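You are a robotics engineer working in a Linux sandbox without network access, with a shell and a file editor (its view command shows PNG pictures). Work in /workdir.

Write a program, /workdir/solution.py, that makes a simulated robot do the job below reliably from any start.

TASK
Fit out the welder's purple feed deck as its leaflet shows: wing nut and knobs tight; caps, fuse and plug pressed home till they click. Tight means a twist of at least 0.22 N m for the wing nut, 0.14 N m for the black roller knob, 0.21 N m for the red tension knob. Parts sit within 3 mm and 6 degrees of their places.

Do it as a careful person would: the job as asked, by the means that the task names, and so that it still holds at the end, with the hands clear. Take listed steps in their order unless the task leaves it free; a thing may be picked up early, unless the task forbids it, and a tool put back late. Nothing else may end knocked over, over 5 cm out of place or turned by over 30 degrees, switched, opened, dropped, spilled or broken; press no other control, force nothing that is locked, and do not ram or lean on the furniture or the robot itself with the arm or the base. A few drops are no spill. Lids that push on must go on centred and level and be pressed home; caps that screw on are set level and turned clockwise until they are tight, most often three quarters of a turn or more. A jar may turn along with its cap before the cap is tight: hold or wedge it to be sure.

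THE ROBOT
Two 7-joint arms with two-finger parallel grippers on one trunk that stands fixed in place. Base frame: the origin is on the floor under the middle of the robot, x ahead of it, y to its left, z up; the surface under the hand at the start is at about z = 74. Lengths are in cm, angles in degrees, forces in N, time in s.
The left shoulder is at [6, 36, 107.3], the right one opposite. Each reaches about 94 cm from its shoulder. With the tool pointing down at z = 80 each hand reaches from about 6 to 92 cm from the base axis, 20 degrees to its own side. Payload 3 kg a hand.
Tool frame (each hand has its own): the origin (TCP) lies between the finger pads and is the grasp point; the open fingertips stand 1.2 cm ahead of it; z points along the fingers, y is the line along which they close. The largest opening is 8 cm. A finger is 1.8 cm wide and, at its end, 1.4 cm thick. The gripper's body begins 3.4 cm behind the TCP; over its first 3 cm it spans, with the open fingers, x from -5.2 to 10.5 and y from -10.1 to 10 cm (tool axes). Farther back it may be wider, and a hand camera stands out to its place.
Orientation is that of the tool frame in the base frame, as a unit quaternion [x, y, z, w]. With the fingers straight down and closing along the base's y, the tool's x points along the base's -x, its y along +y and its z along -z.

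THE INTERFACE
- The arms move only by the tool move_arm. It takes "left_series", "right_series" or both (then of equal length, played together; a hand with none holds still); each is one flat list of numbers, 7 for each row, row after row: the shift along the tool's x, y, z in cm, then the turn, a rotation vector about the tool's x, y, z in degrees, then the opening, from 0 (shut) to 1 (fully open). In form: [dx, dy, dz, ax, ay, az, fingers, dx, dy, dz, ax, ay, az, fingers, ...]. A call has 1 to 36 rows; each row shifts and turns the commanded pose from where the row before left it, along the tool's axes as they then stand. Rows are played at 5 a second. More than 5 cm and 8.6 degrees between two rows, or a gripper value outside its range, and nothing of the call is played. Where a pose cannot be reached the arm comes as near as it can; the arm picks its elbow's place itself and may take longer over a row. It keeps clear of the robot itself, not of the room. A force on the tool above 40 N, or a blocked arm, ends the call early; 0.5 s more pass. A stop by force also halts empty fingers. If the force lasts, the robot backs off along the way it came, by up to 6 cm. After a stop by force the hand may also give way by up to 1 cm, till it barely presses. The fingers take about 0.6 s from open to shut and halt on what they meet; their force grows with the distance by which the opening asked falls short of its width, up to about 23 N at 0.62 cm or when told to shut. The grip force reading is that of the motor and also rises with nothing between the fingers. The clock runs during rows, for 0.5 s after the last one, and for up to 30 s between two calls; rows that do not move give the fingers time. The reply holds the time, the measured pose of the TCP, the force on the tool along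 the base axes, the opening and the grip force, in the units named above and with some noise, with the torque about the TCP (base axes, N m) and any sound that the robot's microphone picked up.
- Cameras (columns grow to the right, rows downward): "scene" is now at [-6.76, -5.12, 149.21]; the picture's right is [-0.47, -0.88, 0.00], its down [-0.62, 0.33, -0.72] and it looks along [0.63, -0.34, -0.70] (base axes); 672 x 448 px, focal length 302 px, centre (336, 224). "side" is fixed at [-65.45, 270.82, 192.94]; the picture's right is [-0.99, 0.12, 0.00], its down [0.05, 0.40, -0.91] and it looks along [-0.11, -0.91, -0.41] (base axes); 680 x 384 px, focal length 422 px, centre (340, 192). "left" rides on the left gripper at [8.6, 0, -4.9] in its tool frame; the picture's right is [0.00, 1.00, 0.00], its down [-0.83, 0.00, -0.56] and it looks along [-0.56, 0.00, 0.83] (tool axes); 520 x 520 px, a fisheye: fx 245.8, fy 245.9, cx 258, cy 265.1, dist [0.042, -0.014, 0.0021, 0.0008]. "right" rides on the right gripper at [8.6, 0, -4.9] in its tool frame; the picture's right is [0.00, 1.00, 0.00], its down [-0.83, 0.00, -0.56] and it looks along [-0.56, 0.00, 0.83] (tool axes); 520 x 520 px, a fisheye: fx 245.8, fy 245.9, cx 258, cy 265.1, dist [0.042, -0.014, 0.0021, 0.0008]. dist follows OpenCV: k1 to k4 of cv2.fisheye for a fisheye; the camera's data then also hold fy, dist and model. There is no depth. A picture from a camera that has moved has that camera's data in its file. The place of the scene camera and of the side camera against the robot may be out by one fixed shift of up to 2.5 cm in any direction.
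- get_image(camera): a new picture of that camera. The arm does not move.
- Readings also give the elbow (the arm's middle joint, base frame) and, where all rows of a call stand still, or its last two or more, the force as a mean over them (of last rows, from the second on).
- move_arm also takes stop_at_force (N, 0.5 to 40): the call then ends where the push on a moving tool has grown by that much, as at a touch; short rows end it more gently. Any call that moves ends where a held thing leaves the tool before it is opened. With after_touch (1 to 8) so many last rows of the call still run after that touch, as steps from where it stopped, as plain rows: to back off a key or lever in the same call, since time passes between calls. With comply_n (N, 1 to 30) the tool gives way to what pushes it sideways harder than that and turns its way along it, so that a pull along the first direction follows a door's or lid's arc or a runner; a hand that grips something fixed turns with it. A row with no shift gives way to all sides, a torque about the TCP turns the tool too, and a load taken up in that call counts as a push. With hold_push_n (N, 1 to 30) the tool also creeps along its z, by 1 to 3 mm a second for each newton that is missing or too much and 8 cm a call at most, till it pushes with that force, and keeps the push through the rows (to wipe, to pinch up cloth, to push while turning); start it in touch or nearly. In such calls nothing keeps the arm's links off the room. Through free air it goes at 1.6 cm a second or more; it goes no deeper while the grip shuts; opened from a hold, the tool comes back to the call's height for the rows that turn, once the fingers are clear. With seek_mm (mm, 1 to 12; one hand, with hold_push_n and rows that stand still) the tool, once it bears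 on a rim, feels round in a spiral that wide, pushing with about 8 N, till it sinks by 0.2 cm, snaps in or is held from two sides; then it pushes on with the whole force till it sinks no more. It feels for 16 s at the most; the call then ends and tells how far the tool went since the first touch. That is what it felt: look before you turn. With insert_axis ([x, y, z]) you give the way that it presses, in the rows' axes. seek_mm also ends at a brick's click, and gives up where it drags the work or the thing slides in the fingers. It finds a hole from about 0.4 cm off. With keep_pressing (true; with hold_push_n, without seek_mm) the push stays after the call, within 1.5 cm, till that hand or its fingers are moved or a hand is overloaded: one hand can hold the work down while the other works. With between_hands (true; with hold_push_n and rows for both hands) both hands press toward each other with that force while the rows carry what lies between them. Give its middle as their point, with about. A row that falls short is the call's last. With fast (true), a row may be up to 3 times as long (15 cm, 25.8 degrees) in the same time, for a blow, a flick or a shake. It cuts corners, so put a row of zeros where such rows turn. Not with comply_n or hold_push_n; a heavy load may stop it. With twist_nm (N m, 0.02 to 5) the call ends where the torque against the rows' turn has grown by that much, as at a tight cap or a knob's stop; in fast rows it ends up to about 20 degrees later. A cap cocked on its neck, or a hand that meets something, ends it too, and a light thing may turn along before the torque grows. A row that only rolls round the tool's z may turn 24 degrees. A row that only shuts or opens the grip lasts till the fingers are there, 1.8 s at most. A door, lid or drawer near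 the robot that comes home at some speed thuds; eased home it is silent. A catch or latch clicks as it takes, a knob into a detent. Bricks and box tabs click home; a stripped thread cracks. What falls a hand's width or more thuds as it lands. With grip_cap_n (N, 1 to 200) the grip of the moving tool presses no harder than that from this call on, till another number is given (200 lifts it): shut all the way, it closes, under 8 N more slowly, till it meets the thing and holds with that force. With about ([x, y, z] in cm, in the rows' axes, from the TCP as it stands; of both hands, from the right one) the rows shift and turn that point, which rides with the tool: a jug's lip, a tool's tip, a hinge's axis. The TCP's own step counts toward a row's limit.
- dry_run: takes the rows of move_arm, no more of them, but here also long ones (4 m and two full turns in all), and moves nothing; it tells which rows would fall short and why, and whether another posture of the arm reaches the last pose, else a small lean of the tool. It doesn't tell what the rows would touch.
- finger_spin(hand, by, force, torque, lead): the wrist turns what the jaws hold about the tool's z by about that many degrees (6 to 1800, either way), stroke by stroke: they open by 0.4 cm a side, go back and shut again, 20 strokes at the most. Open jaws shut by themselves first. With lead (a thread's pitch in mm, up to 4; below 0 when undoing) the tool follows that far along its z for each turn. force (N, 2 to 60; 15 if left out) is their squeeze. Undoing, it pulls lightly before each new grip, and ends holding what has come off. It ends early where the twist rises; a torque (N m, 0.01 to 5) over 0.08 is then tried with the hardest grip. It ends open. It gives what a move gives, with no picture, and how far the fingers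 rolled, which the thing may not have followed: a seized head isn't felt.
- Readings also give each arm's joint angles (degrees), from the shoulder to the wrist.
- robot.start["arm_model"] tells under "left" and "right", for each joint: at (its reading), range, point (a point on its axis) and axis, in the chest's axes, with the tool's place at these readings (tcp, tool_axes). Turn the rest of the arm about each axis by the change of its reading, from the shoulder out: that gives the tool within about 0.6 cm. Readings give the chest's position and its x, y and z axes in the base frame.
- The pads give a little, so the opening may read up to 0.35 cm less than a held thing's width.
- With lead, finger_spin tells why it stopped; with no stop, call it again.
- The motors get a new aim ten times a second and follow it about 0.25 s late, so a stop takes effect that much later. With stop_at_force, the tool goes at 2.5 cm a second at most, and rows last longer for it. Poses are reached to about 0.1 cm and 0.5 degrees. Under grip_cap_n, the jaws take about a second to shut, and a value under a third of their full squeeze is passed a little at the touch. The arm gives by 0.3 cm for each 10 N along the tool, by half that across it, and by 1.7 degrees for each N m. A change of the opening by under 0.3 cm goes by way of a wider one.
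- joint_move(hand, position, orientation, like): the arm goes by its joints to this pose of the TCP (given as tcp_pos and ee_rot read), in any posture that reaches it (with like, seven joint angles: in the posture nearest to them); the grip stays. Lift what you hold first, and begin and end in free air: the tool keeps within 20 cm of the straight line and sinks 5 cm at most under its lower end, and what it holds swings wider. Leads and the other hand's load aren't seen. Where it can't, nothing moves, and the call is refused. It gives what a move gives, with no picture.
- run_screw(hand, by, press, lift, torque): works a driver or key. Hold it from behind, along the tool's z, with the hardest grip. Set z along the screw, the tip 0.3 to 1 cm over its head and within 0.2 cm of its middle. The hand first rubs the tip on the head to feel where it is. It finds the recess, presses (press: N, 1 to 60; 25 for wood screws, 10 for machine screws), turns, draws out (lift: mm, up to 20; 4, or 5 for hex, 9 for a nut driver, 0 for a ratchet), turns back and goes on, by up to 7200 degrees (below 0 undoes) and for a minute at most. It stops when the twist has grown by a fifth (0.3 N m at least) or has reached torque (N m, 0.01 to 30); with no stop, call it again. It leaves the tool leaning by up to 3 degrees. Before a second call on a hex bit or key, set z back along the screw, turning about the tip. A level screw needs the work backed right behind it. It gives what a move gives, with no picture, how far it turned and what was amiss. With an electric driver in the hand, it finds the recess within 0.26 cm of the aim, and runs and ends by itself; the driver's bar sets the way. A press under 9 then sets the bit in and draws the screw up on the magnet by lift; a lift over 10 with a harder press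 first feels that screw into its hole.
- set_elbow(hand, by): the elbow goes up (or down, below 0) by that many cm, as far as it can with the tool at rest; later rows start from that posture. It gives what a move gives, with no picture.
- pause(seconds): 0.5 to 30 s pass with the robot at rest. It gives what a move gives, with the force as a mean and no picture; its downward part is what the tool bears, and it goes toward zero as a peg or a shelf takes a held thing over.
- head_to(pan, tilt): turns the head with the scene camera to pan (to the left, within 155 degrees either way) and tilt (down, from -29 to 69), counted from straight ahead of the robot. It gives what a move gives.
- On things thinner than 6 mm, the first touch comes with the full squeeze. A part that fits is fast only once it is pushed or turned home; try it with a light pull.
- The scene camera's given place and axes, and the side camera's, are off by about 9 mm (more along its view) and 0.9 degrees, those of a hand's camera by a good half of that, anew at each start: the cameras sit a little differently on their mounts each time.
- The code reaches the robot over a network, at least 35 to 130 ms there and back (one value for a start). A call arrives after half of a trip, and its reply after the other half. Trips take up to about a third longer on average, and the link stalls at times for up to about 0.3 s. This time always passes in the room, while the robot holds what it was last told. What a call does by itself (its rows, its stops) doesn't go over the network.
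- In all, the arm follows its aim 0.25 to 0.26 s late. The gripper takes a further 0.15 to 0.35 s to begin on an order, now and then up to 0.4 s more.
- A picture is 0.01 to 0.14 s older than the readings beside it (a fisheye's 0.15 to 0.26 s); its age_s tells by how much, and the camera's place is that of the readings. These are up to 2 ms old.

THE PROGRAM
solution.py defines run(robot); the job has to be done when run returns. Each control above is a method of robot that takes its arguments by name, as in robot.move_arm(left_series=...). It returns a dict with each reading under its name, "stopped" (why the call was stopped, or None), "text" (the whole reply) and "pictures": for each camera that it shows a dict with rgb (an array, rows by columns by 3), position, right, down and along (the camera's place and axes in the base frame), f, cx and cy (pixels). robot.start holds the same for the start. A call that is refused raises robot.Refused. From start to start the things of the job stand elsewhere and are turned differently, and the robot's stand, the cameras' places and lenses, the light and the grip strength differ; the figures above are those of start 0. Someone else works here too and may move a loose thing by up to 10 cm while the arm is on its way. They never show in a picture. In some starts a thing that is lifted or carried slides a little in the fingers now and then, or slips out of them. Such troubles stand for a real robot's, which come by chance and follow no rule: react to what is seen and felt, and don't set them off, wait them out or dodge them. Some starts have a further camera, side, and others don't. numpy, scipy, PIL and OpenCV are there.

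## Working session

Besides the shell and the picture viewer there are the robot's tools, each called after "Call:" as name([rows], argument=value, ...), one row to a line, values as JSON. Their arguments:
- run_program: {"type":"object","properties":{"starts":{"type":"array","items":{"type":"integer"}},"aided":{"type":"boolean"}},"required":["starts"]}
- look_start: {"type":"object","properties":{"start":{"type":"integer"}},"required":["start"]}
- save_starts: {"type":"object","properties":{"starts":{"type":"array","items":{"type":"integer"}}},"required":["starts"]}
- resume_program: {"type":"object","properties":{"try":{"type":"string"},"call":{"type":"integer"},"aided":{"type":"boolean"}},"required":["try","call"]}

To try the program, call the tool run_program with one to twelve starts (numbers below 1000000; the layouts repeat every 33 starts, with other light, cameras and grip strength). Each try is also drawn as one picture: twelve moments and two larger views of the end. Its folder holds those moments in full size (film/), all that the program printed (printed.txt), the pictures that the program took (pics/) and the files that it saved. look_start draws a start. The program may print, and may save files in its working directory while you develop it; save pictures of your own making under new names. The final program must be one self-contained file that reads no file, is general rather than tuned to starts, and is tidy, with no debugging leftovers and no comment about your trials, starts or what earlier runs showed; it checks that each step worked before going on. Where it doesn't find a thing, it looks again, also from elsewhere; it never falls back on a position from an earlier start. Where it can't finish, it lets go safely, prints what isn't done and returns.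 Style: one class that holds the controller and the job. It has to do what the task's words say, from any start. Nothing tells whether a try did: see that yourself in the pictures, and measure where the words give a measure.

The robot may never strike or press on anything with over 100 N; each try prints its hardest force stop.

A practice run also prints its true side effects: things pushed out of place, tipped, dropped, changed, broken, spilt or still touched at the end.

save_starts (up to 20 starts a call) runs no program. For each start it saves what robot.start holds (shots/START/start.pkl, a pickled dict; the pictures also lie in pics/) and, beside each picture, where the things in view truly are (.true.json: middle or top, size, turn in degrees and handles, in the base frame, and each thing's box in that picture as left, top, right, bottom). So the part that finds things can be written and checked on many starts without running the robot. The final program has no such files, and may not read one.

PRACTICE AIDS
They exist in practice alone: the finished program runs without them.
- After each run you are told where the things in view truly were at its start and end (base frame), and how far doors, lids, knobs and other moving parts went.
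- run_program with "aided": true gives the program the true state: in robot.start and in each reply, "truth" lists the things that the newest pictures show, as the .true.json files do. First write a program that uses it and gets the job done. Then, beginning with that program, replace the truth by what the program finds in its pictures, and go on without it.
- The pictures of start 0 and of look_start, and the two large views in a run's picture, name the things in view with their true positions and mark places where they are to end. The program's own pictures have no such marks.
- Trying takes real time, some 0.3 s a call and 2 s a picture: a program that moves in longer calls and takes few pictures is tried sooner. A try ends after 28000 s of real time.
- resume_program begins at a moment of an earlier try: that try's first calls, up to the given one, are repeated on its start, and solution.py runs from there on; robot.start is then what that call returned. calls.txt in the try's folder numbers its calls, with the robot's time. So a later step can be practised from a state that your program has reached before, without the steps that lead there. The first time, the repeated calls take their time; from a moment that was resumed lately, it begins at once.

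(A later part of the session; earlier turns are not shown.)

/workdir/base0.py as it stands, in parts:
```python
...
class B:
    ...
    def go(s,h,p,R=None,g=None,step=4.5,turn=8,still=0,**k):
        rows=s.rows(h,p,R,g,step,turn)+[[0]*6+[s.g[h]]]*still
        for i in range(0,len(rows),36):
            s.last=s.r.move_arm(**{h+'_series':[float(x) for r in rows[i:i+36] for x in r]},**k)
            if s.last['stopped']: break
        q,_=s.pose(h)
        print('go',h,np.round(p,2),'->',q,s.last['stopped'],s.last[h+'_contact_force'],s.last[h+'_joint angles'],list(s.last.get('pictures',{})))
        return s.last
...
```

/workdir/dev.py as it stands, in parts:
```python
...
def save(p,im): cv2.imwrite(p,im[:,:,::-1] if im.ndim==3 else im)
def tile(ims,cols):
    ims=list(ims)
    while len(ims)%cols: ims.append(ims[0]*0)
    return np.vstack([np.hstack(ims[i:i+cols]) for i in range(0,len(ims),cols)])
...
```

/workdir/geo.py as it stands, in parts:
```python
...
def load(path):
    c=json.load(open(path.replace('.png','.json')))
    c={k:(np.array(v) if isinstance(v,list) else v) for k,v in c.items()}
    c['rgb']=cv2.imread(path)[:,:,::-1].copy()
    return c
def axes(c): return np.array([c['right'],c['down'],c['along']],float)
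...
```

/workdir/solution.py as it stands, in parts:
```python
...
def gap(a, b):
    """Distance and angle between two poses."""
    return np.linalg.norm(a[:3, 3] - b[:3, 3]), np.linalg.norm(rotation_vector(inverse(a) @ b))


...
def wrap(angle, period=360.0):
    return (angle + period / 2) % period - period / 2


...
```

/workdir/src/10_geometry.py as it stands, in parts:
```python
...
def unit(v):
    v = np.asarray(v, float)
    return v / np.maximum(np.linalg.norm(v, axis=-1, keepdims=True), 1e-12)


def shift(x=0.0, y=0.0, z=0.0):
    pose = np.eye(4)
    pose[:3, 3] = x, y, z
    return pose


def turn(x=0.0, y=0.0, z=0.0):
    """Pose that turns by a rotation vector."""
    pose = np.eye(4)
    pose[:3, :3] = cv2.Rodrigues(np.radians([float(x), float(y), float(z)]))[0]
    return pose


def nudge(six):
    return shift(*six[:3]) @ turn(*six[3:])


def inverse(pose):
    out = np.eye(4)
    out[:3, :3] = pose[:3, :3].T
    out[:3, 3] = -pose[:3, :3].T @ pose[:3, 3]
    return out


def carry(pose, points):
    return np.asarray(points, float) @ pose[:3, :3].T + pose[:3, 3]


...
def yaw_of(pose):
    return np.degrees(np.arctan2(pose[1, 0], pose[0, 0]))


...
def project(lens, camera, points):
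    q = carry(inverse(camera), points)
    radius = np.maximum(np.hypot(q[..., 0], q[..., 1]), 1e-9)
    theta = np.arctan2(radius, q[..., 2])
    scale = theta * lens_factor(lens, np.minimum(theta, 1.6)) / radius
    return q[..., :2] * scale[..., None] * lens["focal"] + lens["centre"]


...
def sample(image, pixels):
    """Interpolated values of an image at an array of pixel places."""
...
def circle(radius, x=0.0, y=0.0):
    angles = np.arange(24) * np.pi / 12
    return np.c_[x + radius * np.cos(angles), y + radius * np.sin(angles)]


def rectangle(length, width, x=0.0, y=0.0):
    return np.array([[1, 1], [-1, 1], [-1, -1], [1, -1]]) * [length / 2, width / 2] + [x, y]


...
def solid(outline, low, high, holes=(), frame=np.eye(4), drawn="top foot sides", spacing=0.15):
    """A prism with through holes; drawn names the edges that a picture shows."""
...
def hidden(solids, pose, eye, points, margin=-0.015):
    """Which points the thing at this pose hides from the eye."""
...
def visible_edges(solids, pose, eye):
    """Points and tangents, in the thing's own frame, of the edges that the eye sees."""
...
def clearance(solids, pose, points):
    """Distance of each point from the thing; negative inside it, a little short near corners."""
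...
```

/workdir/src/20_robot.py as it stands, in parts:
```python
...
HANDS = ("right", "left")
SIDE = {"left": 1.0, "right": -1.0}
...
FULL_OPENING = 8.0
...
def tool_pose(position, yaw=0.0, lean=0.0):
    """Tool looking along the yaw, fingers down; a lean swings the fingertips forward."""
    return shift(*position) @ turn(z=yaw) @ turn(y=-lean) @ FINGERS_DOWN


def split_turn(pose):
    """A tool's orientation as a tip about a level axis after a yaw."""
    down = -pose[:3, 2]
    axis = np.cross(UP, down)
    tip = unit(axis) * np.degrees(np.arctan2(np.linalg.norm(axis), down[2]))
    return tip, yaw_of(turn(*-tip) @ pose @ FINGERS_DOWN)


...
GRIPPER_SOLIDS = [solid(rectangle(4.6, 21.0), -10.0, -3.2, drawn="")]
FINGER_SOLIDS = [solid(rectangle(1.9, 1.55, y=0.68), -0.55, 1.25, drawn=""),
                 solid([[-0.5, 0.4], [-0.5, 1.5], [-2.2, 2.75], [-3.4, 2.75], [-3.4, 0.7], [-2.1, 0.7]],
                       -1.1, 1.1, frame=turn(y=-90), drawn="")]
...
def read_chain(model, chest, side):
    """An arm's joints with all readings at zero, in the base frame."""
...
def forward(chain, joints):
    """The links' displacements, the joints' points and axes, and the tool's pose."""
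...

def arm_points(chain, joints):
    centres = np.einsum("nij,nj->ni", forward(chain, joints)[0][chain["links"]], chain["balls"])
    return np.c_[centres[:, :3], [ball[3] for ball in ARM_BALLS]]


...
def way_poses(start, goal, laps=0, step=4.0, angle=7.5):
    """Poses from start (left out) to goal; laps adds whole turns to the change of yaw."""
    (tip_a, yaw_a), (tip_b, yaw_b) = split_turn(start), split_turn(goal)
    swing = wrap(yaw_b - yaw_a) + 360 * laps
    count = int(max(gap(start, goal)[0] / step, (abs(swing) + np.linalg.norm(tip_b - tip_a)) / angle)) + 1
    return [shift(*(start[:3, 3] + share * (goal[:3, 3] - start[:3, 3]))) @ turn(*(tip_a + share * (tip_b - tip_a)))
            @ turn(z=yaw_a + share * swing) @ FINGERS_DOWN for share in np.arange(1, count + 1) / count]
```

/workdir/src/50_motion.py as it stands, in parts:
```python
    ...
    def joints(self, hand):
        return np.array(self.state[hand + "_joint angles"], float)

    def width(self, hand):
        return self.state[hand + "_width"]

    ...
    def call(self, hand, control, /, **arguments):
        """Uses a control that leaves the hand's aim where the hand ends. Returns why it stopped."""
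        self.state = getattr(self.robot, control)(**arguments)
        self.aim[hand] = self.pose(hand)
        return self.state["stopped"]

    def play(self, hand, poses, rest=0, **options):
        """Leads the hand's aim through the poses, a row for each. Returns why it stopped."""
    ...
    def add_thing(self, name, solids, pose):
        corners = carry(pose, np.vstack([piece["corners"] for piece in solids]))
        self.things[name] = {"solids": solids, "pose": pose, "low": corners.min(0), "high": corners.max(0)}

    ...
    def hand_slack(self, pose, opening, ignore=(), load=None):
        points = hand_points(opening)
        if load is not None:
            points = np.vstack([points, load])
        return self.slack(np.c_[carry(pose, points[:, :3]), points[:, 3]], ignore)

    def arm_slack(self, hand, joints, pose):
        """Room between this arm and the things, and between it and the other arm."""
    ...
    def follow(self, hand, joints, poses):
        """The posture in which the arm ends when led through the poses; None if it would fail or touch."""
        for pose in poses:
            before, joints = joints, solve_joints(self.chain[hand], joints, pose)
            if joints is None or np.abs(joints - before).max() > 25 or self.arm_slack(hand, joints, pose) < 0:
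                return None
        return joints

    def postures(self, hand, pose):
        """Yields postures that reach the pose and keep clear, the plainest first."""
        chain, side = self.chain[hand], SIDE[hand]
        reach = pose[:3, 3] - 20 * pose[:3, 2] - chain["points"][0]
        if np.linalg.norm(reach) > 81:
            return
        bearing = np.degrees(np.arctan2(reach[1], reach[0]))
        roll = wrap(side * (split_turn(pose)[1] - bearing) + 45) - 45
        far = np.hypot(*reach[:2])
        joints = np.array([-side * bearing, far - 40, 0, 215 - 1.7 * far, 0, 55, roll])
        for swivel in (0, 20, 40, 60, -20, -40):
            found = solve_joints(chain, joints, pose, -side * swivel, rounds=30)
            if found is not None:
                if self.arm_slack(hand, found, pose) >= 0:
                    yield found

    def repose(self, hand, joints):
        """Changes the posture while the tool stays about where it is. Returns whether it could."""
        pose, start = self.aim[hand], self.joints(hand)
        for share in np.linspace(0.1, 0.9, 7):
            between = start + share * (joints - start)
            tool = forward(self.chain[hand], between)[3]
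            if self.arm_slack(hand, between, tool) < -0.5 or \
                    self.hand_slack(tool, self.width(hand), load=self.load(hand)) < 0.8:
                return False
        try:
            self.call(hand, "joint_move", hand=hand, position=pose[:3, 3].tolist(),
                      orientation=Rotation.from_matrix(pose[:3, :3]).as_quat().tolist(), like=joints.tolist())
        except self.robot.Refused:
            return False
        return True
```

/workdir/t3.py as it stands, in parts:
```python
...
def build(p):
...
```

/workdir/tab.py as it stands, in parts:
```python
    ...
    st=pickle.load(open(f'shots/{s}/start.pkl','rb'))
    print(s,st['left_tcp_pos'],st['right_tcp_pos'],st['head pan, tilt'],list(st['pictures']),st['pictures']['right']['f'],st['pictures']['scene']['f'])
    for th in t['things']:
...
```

```bash
cd /workdir && python3 -c "
import json,glob
names={}
for f in glob.glob('shots/*/pics/*.true.json')+glob.glob('start0/pics/*.true.json'):
    t=json.load(open(f))
    for th in t['things']: names.setdefault(th['name'],[]).append(th)
    ks=set(t)
print(ks)
for n,l in names.items(): print(n,len(l),l[0])
"; cat runs/008_start1/printed.txt | tail -30; cat mont.py; ls runs/006_start1 runs/006_start1/pics | head -30
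```

```text
{'things', 'time_s'}
brake washer 132 {'name': 'brake washer', 'centre': [63.2, 8.5, 75.5], 'size': [4.0, 4.0, 0.4], 'yaw': -90.0, 'tilt': 0, 'foot_top_z': [75.3, 75.7]}
blue wire spool 132 {'name': 'blue wire spool', 'centre': [69.3, 4.5, 79.5], 'size': [9.8, 9.8, 4.4], 'yaw': -90.0, 'tilt': 90, 'foot_top_z': [74.6, 84.4], 'box': [93, 133, 108, 148]}
spool washer 132 {'name': 'spool washer', 'centre': [63.0, 2.4, 75.5], 'size': [3.6, 3.6, 0.4], 'yaw': -89.0, 'tilt': 0, 'foot_top_z': [75.3, 75.7]}
spool collar 132 {'name': 'spool collar', 'centre': [81.0, 5.7, 74.7], 'size': [2.4, 2.4, 1.4], 'yaw': -126.0, 'tilt': 0, 'foot_top_z': [74.0, 75.4]}
drive roller 132 {'name': 'drive roller', 'centre': [78.5, -48.6, 74.6], 'size': [3.0, 3.0, 1.2], 'yaw': 37.0, 'tilt': 0, 'foot_top_z': [74.0, 75.2]}
inlet guide 132 {'name': 'inlet guide', 'centre': [53.4, -9.9, 75.6], 'size': [3.4, 1.3, 3.3], 'yaw': 156.0, 'tilt': 0, 'foot_top_z': [74.0, 77.3]}
outlet guide 132 {'name': 'outlet guide', 'centre': [89.9, -50.0, 75.6], 'size': [3.4, 1.3, 3.3], 'yaw': -49.0, 'tilt': 0, 'foot_top_z': [74.0, 77.3]}
pressure arm 132 {'name': 'pressure arm', 'centre': [66.9, -43.1, 75.3], 'size': [12.2, 3.1, 2.7], 'yaw': -171.0, 'tilt': 0, 'foot_top_z': [74.0, 76.7], 'box': [121, 107, 137, 111]}
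idler bearing 132 {'name': 'idler bearing', 'centre': [49.8, -30.5, 74.4], 'size': [2.4, 2.4, 0.8], 'yaw': 52.0, 'tilt': 0, 'foot_top_z': [74.0, 74.8]}
wing nut 132 {'name': 'wing nut', 'centre': [77.8, 0.7, 75.2], 'size': [4.6, 2.2, 2.4], 'yaw': -6.0, 'tilt': 0, 'foot_top_z': [74.0, 76.4]}
black roller knob 132 {'name': 'black roller knob', 'centre': [82.3, -23.2, 74.9], 'size': [2.6, 2.6, 1.8], 'yaw': -47.0, 'tilt': 0, 'foot_top_z': [74.0, 75.8]}
yellow bearing cap 132 {'name': 'yellow bearing cap', 'centre': [50.0, -39.4, 74.6], 'size': [1.4, 1.4, 1.3], 'yaw': 97.0, 'tilt': 0, 'foot_top_z': [74.0, 75.3]}
green pivot cap 132 {'name': 'green pivot cap', 'centre': [81.1, -37.5, 74.6], 'size': [1.7, 1.7, 1.3], 'yaw': 11.0, 'tilt': 0, 'foot_top_z': [74.0, 75.3]}
red tension knob 132 {'name': 'red tension knob', 'centre': [78.1, -55.2, 75.3], 'size': [2.8, 2.8, 2.6], 'yaw': 147.0, 'tilt': 0, 'foot_top_z': [74.0, 76.6]}
orange fuse 132 {'name': 'orange fuse', 'centre': [57.9, -38.2, 75.3], 'size': [1.6, 1.2, 2.7], 'yaw': 140.0, 'tilt': 0, 'foot_top_z': [74.0, 76.7]}
polarity plug 132 {'name': 'polarity plug', 'centre': [49.7, -49.9, 75.8], 'size': [3.2, 1.4, 3.6], 'yaw': -170.0, 'tilt': 0, 'foot_top_z': [74.0, 77.6]}
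  settled 72.4 None [ 0.   -0.04  0.02] [ 0.12 -0.11  0.  ] [  8.2  16.3   1.5 120.4  -0.5  43.2   1.1] [-0.02  0.06  0.02]
      down [ 0.   -0.05  0.04]
      down [ 0.01 -0.04  0.04]
      down [ 0.03 -0.04  0.07]
      down [ 0.01 -0.04  0.1 ]
go 78.5 None [-0.02  0.01  0.15] [-0.06  0.22  0.11] [  6.2  21.4   4.6 111.4  -2.3  47.5 -16.8] [ 0.   -0.02 -0.04]
  settled 84.9 None [-0.06  0.02  0.02] [-0.03  0.11  0.33] [  6.2  21.4   4.7 111.6  -2.3  47.1 -17.1] [0.03 0.09 0.01]
      down [-0.01  0.04  0.04]
      down [0.01 0.12 0.06]
      down [-0.01  0.12  0.06]
      down [0.01 0.12 0.06]
go 91.3 None [ 0.01 -0.01  0.23] [ 0.11 -0.12 -0.22] [ 12.3  22.7  -0.5 110.    0.4  47.2  18.4] [ 0.01 -0.04  0.04]
  settled 93.7 None [-0.01 -0.02  0.  ] [-0.46  0.03  0.01] [ 12.6  23.1  -0.6 109.8  -0.2  47.3  18.7] [ 0.01  0.09 -0.03]
      down [-0.07  0.01  0.03]
      down [ 0.03 -0.01  0.07]
      down [ 0.03 -0.    0.11]
      down [ 0.02 -0.02  0.05]
0 0.0 31.8 100.5
1 1.0 0.1 101.9
2 2.01 0.0 103.5
3 3.01 0.1 105.2
3.2 3.2 0.1 106.8
3.1 3.14 0.1 108.7
5 5.0 0.0 110.3
8 7.98 0.1 111.9
[-0.17  0.02 -0.04] [0.02, 0.0, 0.01]
[-0.03  0.2   0.02] [0.01, 0.02, 0.01]
[0.23 0.05 0.27] [0.0, -0.01, 0.01]
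[ 0.36 -0.21 -0.07] [0.01, 0.0, -0.01]
[-0.28 -0.15  0.01] [0.02, -0.03, 0.03]
import sys,cv2,numpy as np,os
def mont(fs,out,cols=3,rot=True,scale=1.0,crop=None):
    ims=[]
    for f in fs:
        im=cv2.imread(f)
        if crop: im=im[crop[1]:crop[3],crop[0]:crop[2]]
        if rot: im=im[::-1,::-1].copy()
        if scale!=1: im=cv2.resize(im,None,fx=scale,fy=scale,interpolation=cv2.INTER_CUBIC if scale>1 else cv2.INTER_AREA)
        im=np.ascontiguousarray(im)
        cv2.putText(im,os.path.basename(f)[:-4],(4,14),0,.5,(0,255,255),1); ims.append(im)
    while len(ims)%cols: ims.append(ims[0]*0)
    cv2.imwrite(out,np.vstack([np.hstack(ims[i:i+cols]) for i in range(0,len(ims),cols)]))
runs/006_start1:
calls.txt
film
film.png
log.pkl
pics
printed.txt
solution.py

runs/006_start1/pics:
000_left.json
000_left.png
000_right.json
000_right.png
000_scene.json
000_scene.png
000_side.json
000_side.png
005_right.json
005_right.png
007_right.json
007_right.png
010_right.json
010_right.png
012_right.json
012_right.png
015_right.json
015_right.png
017_right.json
017_right.png
```

```bash
cd /workdir && python3 -c "
from dev import *
ims=[cv2.resize(cv2.imread(f'shots/{s}/pics/000_right.png')[::-1,::-1,::-1],(390,390),interpolation=cv2.INTER_AREA) for s in (0,2,3,4,5,6,7,8,9,10,11,12)]
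save('v/a.png',tile(ims,4))"
```

```text
(no output)
```

View /workdir/v/a.png

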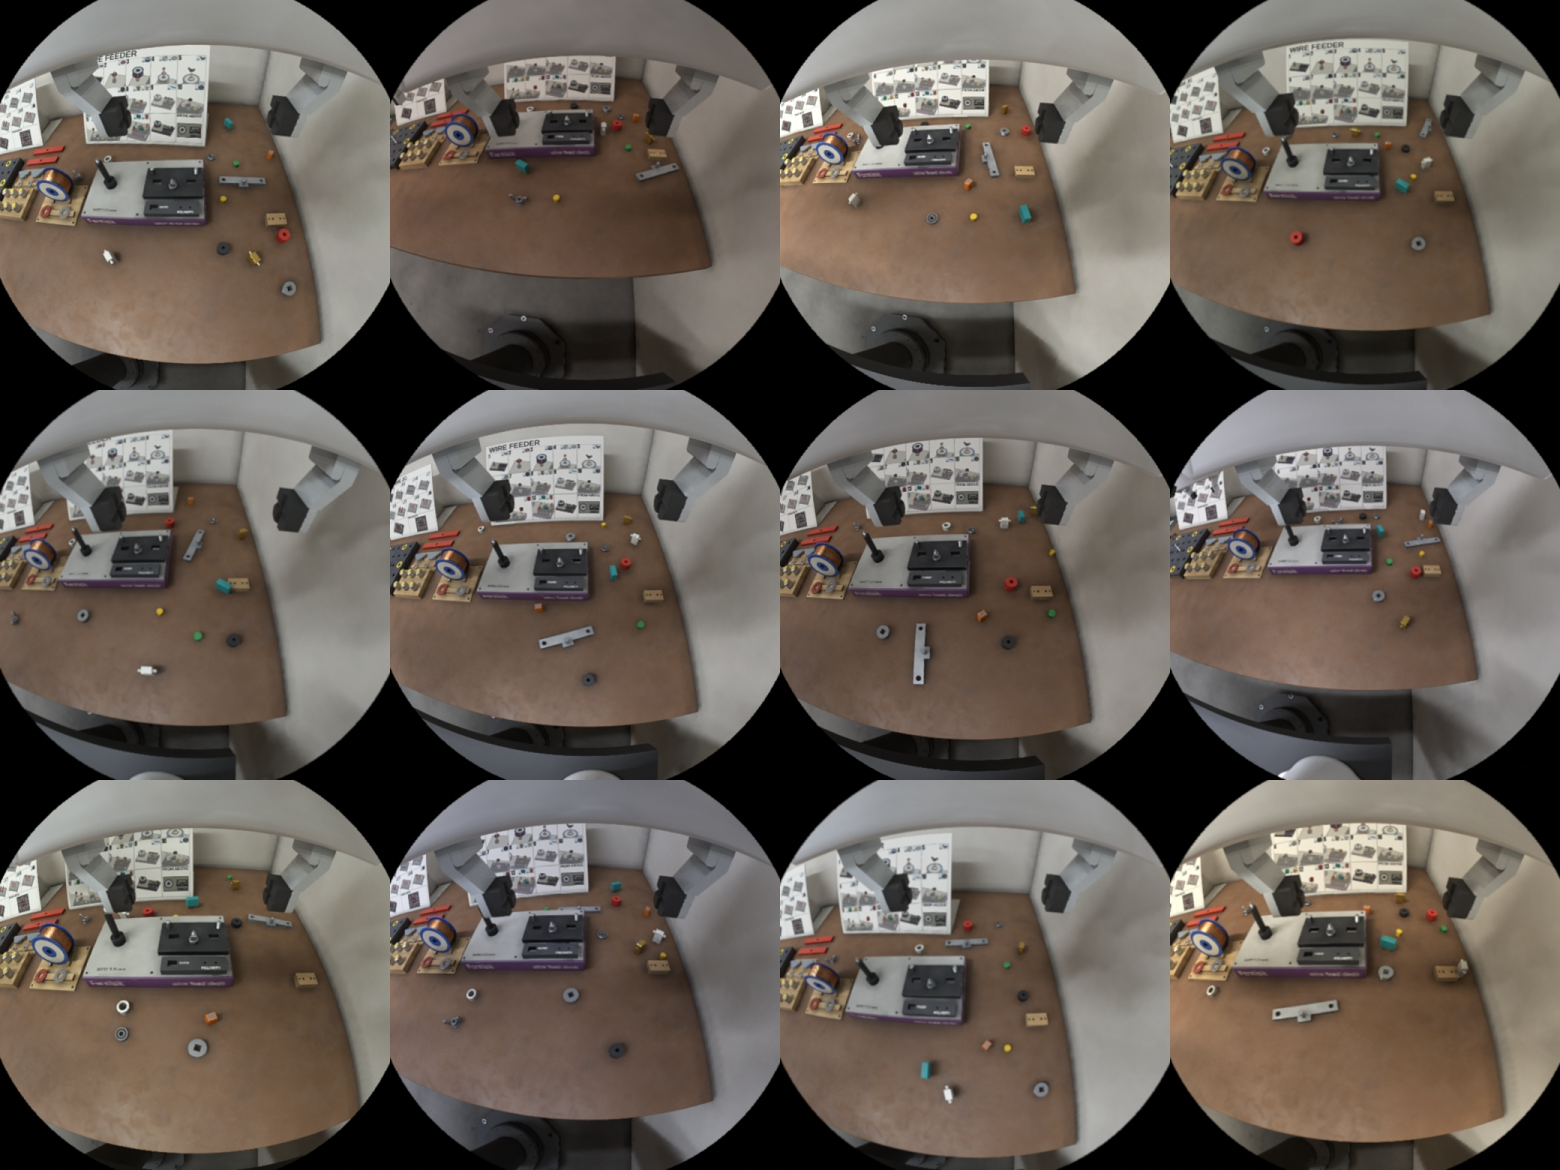

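```bash
cd /workdir && cat > src/30_shapes.py <<'EOF'


# ---- The things of the job. Each frame has its origin under the thing's middle, z up. ----

TABLE = 74.0
DECK_TOP = 4.0
SPINDLE, PIVOT, STUD, SHAFT = (0.5, 8.2), (2.8, -2.5), (2.8, -12.5), (-1.2, -7.5)
INLET, OUTLET, FUSE, PLUG = (0.3, -3.6), (0.3, -11.4), (-6.4, -3.8), (-6.4, -10.4)

DECK = [
    solid(rectangle(16.4, 28.4), 0, DECK_TOP, drawn="top", spacing=0.6),
    solid(rectangle(16.8, 28.8), 0, DECK_TOP - 0.3, drawn=""),
    solid(rectangle(8.2, 13.2, 0.5, -7.4), DECK_TOP, 5.2, spacing=0.35,
          holes=[rectangle(1.4, 2.1, *INLET), rectangle(1.4, 2.1, *OUTLET)]),
    solid(rectangle(3.0, 11.4, -6.4, -7.5), DECK_TOP, 5.4, spacing=0.35,
          holes=[rectangle(1.3, 1.7, *FUSE), circle(0.225, -6.4, -9.45), circle(0.225, -6.4, -11.35)]),
    solid(circle(1.5, *SPINDLE), DECK_TOP, 5.8, spacing=0.3),
    solid(circle(0.75, *SPINDLE), 5.8, 12.2, drawn="sides", spacing=0.3),
    solid(circle(0.4, *SPINDLE), 12.2, 13.2, drawn="top sides"),
    solid(circle(0.5, *PIVOT), 5.2, 7.0, drawn="top sides"),
    solid(circle(0.4, *STUD), 5.2, 6.9, drawn="top sides"),
    solid(circle(0.9, *SHAFT), 5.2, 5.9, drawn="top sides"),
    solid(rectangle(1.0, 1.0, *SHAFT), 5.9, 7.0, drawn="top sides"),
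    solid(circle(0.28, *SHAFT), 7.0, 7.8, drawn="top sides"),
    *(solid(circle(0.27, x, y), DECK_TOP - 0.1, DECK_TOP + 0.05, drawn="top")
      for x in (-7.4, 7.4) for y in (-13.4, 0.0, 13.4))]
EOF
cat > src/40_vision.py <<'EOF'


# ---- Seeing. ----

def make_view(picture, tool, opening, mount):
    nominal = shift(*picture["position"])
    nominal[:3, :3] = Rotation.from_matrix(np.array([picture[axis] for axis in ("right", "down", "along")]).T).as_matrix()
    lens = {"dist": picture["dist"], "focal": np.array([picture["f"], picture["fy"]]),
            "centre": np.array([picture["cx"], picture["cy"]])}
    rgb = np.ascontiguousarray(picture["rgb"])
    rows, columns = np.indices(rgb.shape[:2])
    inside = np.hypot(columns - lens["centre"][0], rows - lens["centre"][1]) < 268
    inside[:3] = inside[-3:] = inside[:, :3] = inside[:, -3:] = False
    jaws = [tool @ turn(z=angle) @ shift(y=opening / 2) for angle in (0, 180)]
    return {"rgb": rgb, "soft": cv2.GaussianBlur(rgb.astype(np.float32), (0, 0), 0.6), "lens": lens,
            "inside": inside.astype(np.float32), "nominal": nominal, "camera": nominal @ nudge(mount), "tool": tool,
            "covers": [(GRIPPER_SOLIDS, tool), *((FINGER_SOLIDS, jaw) for jaw in jaws)]}


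def in_sight(view, points, covers=()):
    """Which points lie in the picture and behind neither the hand nor one of the covers (solids, pose)."""
    seen = sample(view["inside"], project(view["lens"], view["camera"], points)) > 0.99
    for solids, pose in (*view["covers"], *covers):
        if seen.any():
            seen[seen] = ~hidden(solids, pose, view["camera"][:3, 3], points[seen], margin=0.0)
    return seen


def find_edges(view, points, tangents, reach):
    """For each point of a model's edge: its pixel, the edge's normal, how far off the picture has it, a weight."""
    pixels = project(view["lens"], view["camera"], points)
    along = unit(project(view["lens"], view["camera"], points + 0.01 * tangents) - pixels)
    normals = np.c_[along[:, 1], -along[:, 0]]
    step = 0.25 if reach < 5 else 0.5
    half = int(0.5 / step)
    offsets = np.arange(-reach - 1, reach + 1.01, step)
    line = pixels[:, None] + offsets[:, None] * normals[:, None]
    profile = sum(sample(view["soft"], line + k * along[:, None]) for k in (-1, 0, 1)) / 3
    slope = np.linalg.norm(profile[:, 2 * half:] - profile[:, :-2 * half], axis=2)
    offsets, inner = offsets[half:-half], slope[:, 1:-1]
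    merit = np.sqrt(inner) * np.exp(-0.5 * (offsets[1:-1] / (0.6 * reach)) ** 2) \
        * ((inner >= slope[:, :-2]) & (inner > slope[:, 2:]))
    best = merit.argmax(1) + 1
    before, peak, after = (slope[np.arange(len(best)), best + k] for k in (-1, 0, 1))
    found = offsets[best] + step * np.clip(0.5 * (before - after) / np.minimum(before - 2 * peak + after, -1e-6), -1, 1)
    return pixels, normals, found, np.minimum(peak / 20, 1) * ((merit.max(1) > 0) & (peak > 4))


def fit_edges(solids, pose, views, spread, reaches, covers=(), mount=None):
    """Moves a thing till its edges lie on those of the pictures.

    spread tells how uncertain the pose is, along and about its own axes. With mount, the camera's
    seat on the hand is fitted too, in place. Returns the pose and the share of the edges that match.
    """
    start, moved = pose, np.zeros(6)
    stiffness = 1 / np.square(np.r_[spread, [] if mount is None else [0.6] * 3 + [0.8] * 3] + 1e-6)
    steps = 1e-3 * np.eye(6)
    share = 0.0
    for reach in reaches:
        rates, misses, weights = [], [], []
        for view in views:
            edges = visible_edges(solids, pose, view["camera"][:3, 3])
            edges = edges[in_sight(view, carry(pose, edges[:, :3]), covers)] if len(edges) else edges
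            if len(edges) < 3:
                continue
            points = carry(pose, edges[:, :3])
            pixels, normals, miss, weight = find_edges(view, points, edges[:, 3:] @ pose[:3, :3].T, reach)
            trials = [(view["camera"], carry(start @ nudge(moved + step), edges[:, :3])) for step in steps]
            if mount is not None:
                trials += [(view["nominal"] @ nudge(mount + step), points) for step in steps]
            rates.append(np.transpose([((project(view["lens"], *trial) - pixels) * normals).sum(1) / 1e-3
                                       for trial in trials]))
            misses.append(miss)
            weights.append(weight)
        if not rates:
            return start, 0.0
        rate, miss, weight = np.vstack(rates), np.concatenate(misses), np.concatenate(weights)
        so_far = moved if mount is None else np.r_[moved, mount]
        change = np.zeros(len(so_far))
        for _ in range(6):
            trust = weight / (1 + ((miss - rate @ change) / (0.25 * reach)) ** 2) / max(1.0, reach / 1.5) ** 2
            change = np.linalg.solve(rate.T @ (rate * trust[:, None]) + np.diag(stiffness),
                                     rate.T @ (trust * miss) - stiffness * so_far)
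        moved += change[:6]
        pose = start @ nudge(moved)
        if mount is not None:
            mount += change[6:]
            for view in views:
                view["camera"] = view["nominal"] @ nudge(mount)
        share = np.mean((np.abs(miss - rate @ change) < 0.8) & (weight > 0))
    return pose, share


def ground_grid(pose, length, width, cell):
    """Points of a patch in the pose's x-y plane; rows run along x, columns along y."""
    xs, ys = (np.arange(-size / 2, size / 2 + 1e-6, cell) for size in (length, width))
    return carry(pose, np.stack([*np.meshgrid(xs, ys, indexing="ij"), np.zeros((len(xs), len(ys)))], -1))


def unwarp(view, points, covers=()):
    """The colours at an array of points, and which of them are in sight."""
    seen = in_sight(view, points.reshape(-1, 3), covers).reshape(points.shape[:-1])
    return sample(view["soft"], project(view["lens"], view["camera"], points)), seen


def spot_deck(view):
    """The likeliest pose of the deck, by its pale top, dark plates and purple sides; and how well it fits."""
    cell, best = 0.5, (None, -1.0)
    patch = ground_grid(np.eye(4), 21, 33, cell)
    flat = patch.reshape(-1, 3)
    top, dark = (clearance(solids, shift(z=-height), flat).reshape(patch.shape[:2]) < 0
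                 for solids, height in ((DECK[:1], 2.0), (DECK[2:4], 4.6)))
    front = (patch[..., 0] < -8.3) & (np.abs(patch[..., 1]) < 14)
    pattern = np.dstack([np.where(dark, -1.0, np.where(top, 1.0, -0.3)), front * 2.0]).astype(np.float32)
    for yaw in range(-30, 31, 5):
        plane = shift(65, -20, TABLE + DECK_TOP + 0.4) @ turn(z=yaw)
        points = ground_grid(plane, 80, 110, cell)
        colours, seen = unwarp(view, points)
        logs = np.log(colours + 4)
        light = logs.mean(2)
        purple = np.minimum(logs[..., 0], logs[..., 2]) - logs[..., 1]
        image = np.dstack([light - np.median(light[seen]), 4 * np.clip(purple, 0, 0.4)]) * seen[..., None]
        scores = cv2.matchTemplate(image.astype(np.float32), pattern, cv2.TM_CCOEFF_NORMED)
        row, column = np.unravel_index(np.nan_to_num(scores).argmax(), scores.shape)
        if scores[row, column] > best[1]:
            middle = points[row + pattern.shape[0] // 2, column + pattern.shape[1] // 2]
            best = shift(*middle[:2], TABLE) @ turn(z=yaw), scores[row, column]
    return best
EOF
cat > lib.py <<'EOF'
"""offline: all module-level code of the solution plus helpers"""
import json,glob,pickle,time,sys,os
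for f in sorted(glob.glob('/workdir/src/[1-4]*.py')): exec(compile(open(f).read(),f,'exec'))
np.set_printoptions(precision=3,suppress=True,linewidth=200)
CAM=np.eye(4); CAM[:3,3]=8.6,0,-4.9
def loadv(path,x=np.zeros(6),opening=8.,tool=None):
    global CAM
    c=json.load(open(path.replace('.png','.json'))); c['rgb']=cv2.imread(path)[:,:,::-1].copy()
    v=make_view(c,np.eye(4),opening,x)
    v=make_view(c,v['nominal']@inverse(CAM) if tool is None else tool,opening,x); v['path']=path
    return v
def start_of(s): return pickle.load(open(f'/workdir/shots/{s}/start.pkl','rb'))
def _cam():
    st=start_of(1); p=shift(*st['right_tcp_pos']); p[:3,:3]=Rotation.from_quat(st['right_ee_rot']).as_matrix()
    return inverse(p)@make_view(st['pictures']['right'],p,8,np.zeros(6))['nominal']
CAM=_cam()
def truth_of(s): return {t['name']:t for t in json.load(open(f'/workdir/shots/{s%33}/pics/000_scene.true.json'))['things']}
def overlay(v,items,centre,half,S,col=(0,255,255),rot=True,covers=(),r=12):
    c=project(v['lens'],v['camera'],np.array(centre,float)); n=int(2*half*S)
    M=np.array([[S,0,n/2-S*c[0]],[0,S,n/2-S*c[1]]]); 
    if rot: M=np.array([[-S,0,n/2+S*c[0]],[0,-S,n/2+S*c[1]]])
    im=cv2.warpAffine(v['rgb'],M,(n,n),flags=cv2.INTER_CUBIC)
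    for sol,pose in items:
        e=visible_edges(sol,pose,v['camera'][:3,3]); P=carry(pose,e[:,:3])
        if len(P)==0: continue
        P=P[in_sight(v,P,covers)]
        uv=project(v['lens'],v['camera'],P)@M[:,:2].T+M[:,2]
        for p in uv: cv2.circle(im,(int(p[0]*16),int(p[1]*16)),r,col,-1,cv2.LINE_AA,4)
    return im
def save(p,im): 
    im=np.clip(im,0,255).astype(np.uint8); cv2.imwrite(p,im[:,:,::-1] if im.ndim==3 else im)
def tile(ims,cols):
    ims=list(ims)
    while len(ims)%cols: ims.append(ims[0]*0)
    return np.vstack([np.hstack(ims[i:i+cols]) for i in range(0,len(ims),cols)])
def label(im,t):
    im=np.ascontiguousarray(im); cv2.putText(im,str(t),(4,14),0,.45,(255,255,0),1,cv2.LINE_AA); return im
EOF
cat > t6.py <<'EOF'
from lib import *
print(CAM)
for s in range(33):
    v=loadv(f'shots/{s}/pics/000_right.png'); t=time.time(); p,sc=spot_deck(v); t=time.time()-t
    sp=np.array(truth_of(s)['blue wire spool']['centre'])[:2]+[.4,-25.5]
    p2,sh=fit_edges(DECK,p,[v],[2,2,1,1,1,5],(10,6,4,3,2,2))
    l=loadv(f'shots/{s}/pics/000_left.png'); pl,scl=spot_deck(l)
    print(s,p[:2,3]-sp,round(yaw_of(p)),round(sc,2),round(t,2),'|',p2[:3,3]-[*sp,74],round(yaw_of(p2),1),round(sh,2),'| left',pl[:2,3]-sp,round(yaw_of(pl)),round(scl,2))
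EOF
python3 t6.py
```

```text
[[-0.001 -0.828 -0.561  8.61 ]
 [ 1.    -0.002  0.001 -0.023]
 [-0.002 -0.561  0.828 -4.9  ]
 [ 0.     0.     0.     1.   ]]
0 [-0.7 -0.5] 0 0.67 0.38 | [-0.276 -0.48  -0.16 ] 0.1 0.82 | left [0.3 0.5] 0 0.64
1 [-1.2 -0.5] 0 0.65 0.38 | [-0.834 -0.222  0.029] 0.2 0.87 | left [-0.7  0. ] 0 0.7
2 [-0.2  0. ] 0 0.75 0.37 | [ 0.854 -0.043 -0.28 ] -0.2 0.78 | left [-0.2 -0.5] 0 0.7
3 [-1.2  0. ] 0 0.69 0.37 | [-0.264  0.339 -0.549] 0.5 0.75 | left [-0.2  0. ] 0 0.73
4 [-0.7 -0.5] 0 0.74 0.39 | [-0.525 -0.317  0.11 ] -0.2 0.71 | left [-0.2  1. ] 0 0.64
5 [-1.2 -0.5] 0 0.72 0.37 | [-0.996 -0.196  0.128] 0.2 0.75 | left [-0.7  0. ] 0 0.67
6 [-0.2  0. ] 0 0.71 0.4 | [-0.462  0.112  0.353] 0.2 0.8 | left [0.3 0.5] 0 0.7
7 [-0.2  0. ] 0 0.7 0.38 | [ 0.079  0.55  -0.149] 0.4 0.82 | left [ 0.3 -1. ] 0 0.64
8 [-0.2 -1. ] 0 0.78 0.38 | [ 0.927 -0.536 -0.807] 0.1 0.79 | left [0.3 0.5] 0 0.5
9 [-0.2 -0.5] 0 0.69 0.36 | [ 0.25  -0.219 -0.455] 0.4 0.82 | left [ 0.8 -0.5] 0 0.52
10 [-0.7  0. ] 0 0.73 0.35 | [-0.467 -0.032 -0.102] -0.1 0.78 | left [-0.2  0.5] 0 0.71
11 [ 0.3 -0.5] 0 0.65 0.38 | [ 0.48  -0.047 -0.282] -0.2 0.76 | left [ 0.3 -0.5] 0 0.62
12 [-0.7 -0.5] 0 0.66 0.37 | [-0.573 -0.435 -0.19 ] 0.0 0.79 | left [-0.7  0.5] 0 0.72
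13 [0.8 0. ] 0 0.65 0.37 | [0.783 0.316 0.133] 0.0 0.86 | left [-0.2  0. ] 0 0.59
14 [ 0.3 -0.5] 0 0.69 0.38 | [ 0.538 -0.323  0.208] -0.6 0.85 | left [0.3 1. ] 0 0.59
15 [-0.2  0. ] 0 0.66 0.34 | [ 0.196 -0.064  0.096] -0.2 0.88 | left [-1.2  0.5] 0 0.7
16 [-0.2 -0.5] 0 0.75 0.37 | [ 0.47  -0.3   -0.217] 0.5 0.81 | left [-0.2  0. ] 0 0.7
17 [-0.2  0.5] 0 0.67 0.34 | [-0.299  0.351  0.441] -0.3 0.83 | left [-0.7 -0.5] 0 0.73
18 [-0.2  0. ] 0 0.66 0.35 | [-0.042  0.424 -0.083] 0.5 0.8 | left [0.3 0. ] 0 0.62
19 [-1.2 -0.5] 0 0.65 0.34 | [-0.743 -0.092 -0.76 ] 0.5 0.81 | left [-0.7  0. ] 0 0.68
20 [-0.7 -0.5] 0 0.74 0.38 | [ 0.082 -0.239 -0.243] 0.0 0.81 | left [0.3 0.5] 0 0.67
21 [-0.7 -1. ] 0 0.75 0.38 | [-0.175 -0.669 -0.213] -0.2 0.8 | left [0.3 1. ] 0 0.59
22 [-0.2 -1. ] 0 0.7 0.38 | [ 0.174 -0.643  0.119] 0.2 0.74 | left [-0.7 -0.5] 0 0.64
23 [0.3 0. ] 0 0.67 0.38 | [ 0.063 -0.091  0.673] 0.3 0.83 | left [-0.2  0.5] 0 0.66
24 [-0.2  0. ] 0 0.71 0.37 | [-0.367  0.023  0.349] -0.1 0.81 | left [0.3 0. ] 0 0.55
25 [0.3 0. ] 0 0.58 0.34 | [ 0.266 -0.151  0.458] 0.0 0.9 | left [-0.2  1. ] 0 0.62
26 [0.3 0. ] 0 0.63 0.32 | [ 0.274 -0.066  0.152] 0.0 0.88 | left [0.3 0. ] 0 0.57
27 [-0.2 -0.5] 0 0.68 0.38 | [ 0.144 -0.371 -0.228] -0.2 0.78 | left [-0.2 -0.5] 0 0.65
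28 [0.3 0. ] 0 0.6 0.34 | [0.362 0.075 0.051] -0.1 0.84 | left [-0.2 -0.5] 0 0.72
29 [-0.7  0. ] 0 0.72 0.41 | [-0.286 -0.086  0.394] -0.4 0.87 | left [-0.7 -0.5] 0 0.64
30 [ 0.3 -0.5] 0 0.72 0.39 | [ 0.983  0.017 -0.532] 0.4 0.63 | left [-0.2  0. ] 0 0.64
31 [-0.2  0. ] 0 0.6 0.34 | [-0.007  0.627 -0.314] 0.1 0.75 | left [ 0.3 -1. ] 0 0.69
32 [-1.7 -0.5] 0 0.64 0.38 | [ 0.065 -0.127 -1.795] -0.2 0.8 | left [-0.7  0. ] 0 0.59
```

```bash
cd /workdir && python3 - <<'EOF'
s=open('src/50_motion.py').read()
i=s.index('    def repose(')
s=s[:i]+'''    def can_repose(self, hand, start, end):
        """Whether the arm can go from one posture to another by its joints."""
        for share in np.linspace(0.1, 0.9, 5 + int(np.abs(end - start).max() / 15)):
            between = start + share * (end - start)
            tool = forward(self.chain[hand], between)[3]
            if self.arm_slack(hand, between, tool) < -0.5 or self.room(hand, tool) < 1.2:
                return False
        return True

    def room(self, hand, pose):
        """Room of the hand as it is now, with what it holds, at this pose."""
        return self.hand_slack(pose, self.width(hand), load=self.load(hand))

    def ways(self, hand, start, goal):
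        """Yields the corners before and after the leg on which the hand turns, the shortest way first."""
        def raised(pose, height):
            return shift(z=max(0.0, TABLE + height - pose[2, 3])) @ pose

        def at_hub(pose):
            return shift(*(self.hub[hand] - pose[:3, 3])) @ pose

        yield [start], [goal]
        for height in (9, 13, 18, 24):
            if TABLE + height > min(start[2, 3], goal[2, 3]):
                yield [start, raised(start, height)], [raised(goal, height), goal]
        for height in (0, 13, 20):
            yield [start, raised(start, height), at_hub(start)], [at_hub(goal), raised(goal, height), goal]

    def plan_way(self, hand, goal, then=()):
        """Rows that lead to the goal in a posture from which the arm can go on through the poses of then.

        Returns the rows before a change of posture, that posture (or None) and the rows after it; or None.
        """
        def rows(corners, laps=0):
            legs = [way_poses(a, b, laps) for a, b in zip(corners, corners[1:]) if laps or max(gap(a, b)) > 0.01]
            return [pose for leg in legs for pose in leg + leg[-1:]]

        def free(poses):
            for a, b in zip(poses, poses[1:]):
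                for pose in way_poses(a, b, step=1.5):
                    need = min(1.2, *(room + 0.2 * gap(pose, end)[0] - 0.1 for end, room in ends))
                    if self.room(hand, pose) < need:
                        return False
            return True

        chain, start, now = self.chain[hand], self.aim[hand], self.joints(hand)
        ends = [(pose, self.room(hand, pose)) for pose in (start, goal)]
        finals = [joints for joints in self.postures(hand, goal) if self.follow(hand, joints, then) is not None]
        if not finals or ends[1][1] < 0:
            return None
        swing = SIDE[hand] * (finals[0][6] - now[6]) + bearing_of(chain, goal) - bearing_of(chain, start)
        laps = round((swing - wrap(split_turn(goal)[1] - split_turn(start)[1])) / 360)
        fallback = None
        for before, after in self.ways(hand, start, goal):
            first, second = rows(before), rows([before[-1], after[0]], laps) + rows(after)
            between = self.follow(hand, now, first) if free([start, *first, *second]) else None
            if between is None:
                continue
            direct = self.follow(hand, between, [*second, *then]) is not None
            for final in finals[:3]:
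                wanted = self.follow(hand, final, [*second[::-1], before[-1]])
                if wanted is None:
                    continue
                if direct and np.linalg.norm(forward(chain, wanted)[1][3] - forward(chain, between)[1][3]) < 9:
                    return [], None, first + second
                if self.can_repose(hand, between, wanted):
                    return first, wanted, second
            if direct and fallback is None:
                fallback = [], None, first + second
        return fallback

    def go(self, hand, goal, then=()):
        """Takes the hand through free air to the goal. Returns False, unmoved, if there is no way."""
        plan = self.plan_way(hand, goal, then)
        if plan is None:
            return False
        first, posture, second = plan
        stopped = self.play(hand, first)
        if posture is not None and not stopped:
            pose = self.aim[hand]
            stopped = self.call(hand, "joint_move", hand=hand, position=pose[:3, 3].tolist(), like=posture.tolist(),
                                orientation=Rotation.from_matrix(pose[:3, :3]).as_quat().tolist())
        stopped = stopped or self.play(hand, second)
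        if stopped:
            raise Trouble(f"the {hand} arm was stopped on its way ({stopped})")
        return True
'''
s=s.replace('''        bearing = np.degrees(np.arctan2(reach[1], reach[0]))
''','''        bearing = bearing_of(chain, pose)
''')
open('src/50_motion.py','w').write(s)
s=open('src/20_robot.py').read()
s=s.replace('''def arm_points(''','''def bearing_of(chain, pose):
    """Direction in which the wrist lies from the shoulder when the tool has this pose."""
    reach = pose[:3, 3] - 20 * pose[:3, 2] - chain["points"][0]
    return np.degrees(np.arctan2(reach[1], reach[0]))


def arm_points(''')
s=s.replace('''def split_turn(''','''def facing(point, seen_at, yaw=0.0, lean=0.0):
    """Tool pose in which the point has the tool coordinates seen_at."""
    return tool_pose(point, yaw, lean) @ shift(*-np.asarray(seen_at, float))


def split_turn(''')
open('src/20_robot.py','w').write(s)
EOF
cat > src/49_class.py <<'EOF'


class Trouble(Exception):
    """A step did not work as planned."""


class FeedDeckFitter:
    """Controls the two arms and fits out the feed deck."""

    def __init__(self, robot):
        self.robot = robot
        self.state = robot.start
        chest = shift(*self.state["chest position"])
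        chest[:3, :3] = Rotation.from_matrix(np.transpose(self.state["chest axes"])).as_matrix()
        self.chain = {hand: read_chain(self.state["arm_model"][hand], chest, SIDE[hand]) for hand in HANDS}
        self.aim = {hand: self.pose(hand) for hand in HANDS}
        self.opening = dict.fromkeys(HANDS, FULL_OPENING)
        self.mount = {hand: np.zeros(6) for hand in HANDS}
        self.hub = {"right": np.array([50.0, -25.0, 100.0]), "left": np.array([50.0, 20.0, 100.0])}
        self.held = dict.fromkeys(HANDS)
        self.resting = dict.fromkeys(HANDS)
        self.things = {}
EOF
mkdir -p exp && cat > exp/closeups.py <<'EOF'

    def load(self, hand):
        return None

    def look(self, hand):
        self.play(hand, [], rest=1)
        picture = self.robot.get_image(camera=hand)["pictures"][hand]
        return make_view(picture, self.pose(hand), self.width(hand), self.mount[hand])


def run(robot):
    import pickle
    np.set_printoptions(precision=2,suppress=True,linewidth=200)
    j=FeedDeckFitter(robot); h='right'
    v=make_view(robot.start['pictures'][h],j.pose(h),8,j.mount[h])
    deck,sc=spot_deck(v); deck,_=fit_edges(DECK,deck,[v],[2,2,.1,.1,.1,5],(10,6,4,3,2,2))
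    j.add_thing('deck',DECK,deck)
    j.add_thing('table',[solid(rectangle(90,250,13,0),-5,0,drawn='')],deck)
    j.add_thing('wall',[solid(rectangle(300,20,0,-48),-74,150,drawn='')],deck)
    j.add_thing('leaflet',[solid([[16,0],[46,0],[46,28],[35,28]],-70,30,frame=turn(x=90),drawn='')],deck)
    j.add_thing('cradle',[solid(rectangle(18,14,-1,25.5),0,2,drawn=''),solid(rectangle(6,10,-.4,25.5),0,10.5,drawn='')],deck)
    j.add_thing('block',[solid(rectangle(4,7,-7.5,-31.5),0,2,drawn='')],deck)
    T={t['name']:t for t in robot.start['truth']}
    for n,t in T.items():
        if 'spool' in n and 'collar' not in n: continue
        j.add_thing(n,[solid(rectangle(*t['size'][:2]),0,t['size'][2],drawn='')],shift(*t['centre'][:2],t['foot_top_z'][0])@turn(z=t['yaw']))
    print(j.go('left',tool_pose([35,42,108])))
    V=[]; log=[]
    for tgt,yaw,lean,d in (((0,0),0,0,14),((0,-4),70,20,12),((0,-6),150,0,11),((0,-4),-70,20,12),((0,0),0,30,14),((0,-7),0,0,6),((0,-7),90,-15,9)):
        ok=j.go(h,facing(carry(deck,[*tgt,5]),(1,0,d),yaw,lean)); print(ok,j.state['time'],j.joints(h))
        if ok:
            V.append(j.look(h)); log.append(('deck',V[-1]['tool']))
            deck,sh=fit_edges(DECK,deck,V,[1,1,.3,.01,.01,2],(10,6,4,3,2) if len(V)<3 else (4,3,2,1.5),mount=j.mount[h]); print(deck[:3,3],yaw_of(deck),sh,j.mount[h])
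    names=['inlet guide','black roller knob','outlet guide','red tension knob','pressure arm'] if T['polarity plug']['centre'][0]>90 else ['polarity plug','orange fuse','yellow bearing cap','idler bearing','pressure arm','wing nut']
    for n in names:
        t=T[n]; c=np.array([*t['centre'][:2],74]); H=t['size'][2]
        for dy in ((0,90,180,270) if t['size'][0]!=t['size'][1] else (0,120)):
            for at,ex in (((7,0,H+2.6),0),((2,0,H+1.8),0),((0.5,0,max(2.6,H-1)),35)):
                yaw=t['yaw']+dy+ex
                ok=j.go(h,facing(c,at,yaw)); print(n,dy,at,ok,j.state['time'],j.joints(h))
                if ok: v=j.look(h); log.append((n,v['tool']))
    pickle.dump(dict(log=log,mount=j.mount[h],deck=deck,truth=T),open('log.pkl','wb'))
EOF
cat > build.sh <<'EOF'
#!/bin/bash
# usage: build.sh [extra files...]
cd /workdir; cat src/[1-5]*.py "$@" > solution.py; python3 -m py_compile solution.py
EOF
chmod +x build.sh; sed -i "s#src/\[1-4\]\*.py')): exec#src/[1-4]*.py')):\n    if '49_' not in f: exec#" lib.py; ./build.sh exp/closeups.py; head -5 lib.py
```

```text
"""offline: all module-level code of the solution plus helpers"""
import json,glob,pickle,time,sys,os
for f in sorted(glob.glob('/workdir/src/[1-4]*.py')):
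    if '49_' not in f: exec(compile(open(f).read(),f,'exec'))
np.set_printoptions(precision=3,suppress=True,linewidth=200)
```

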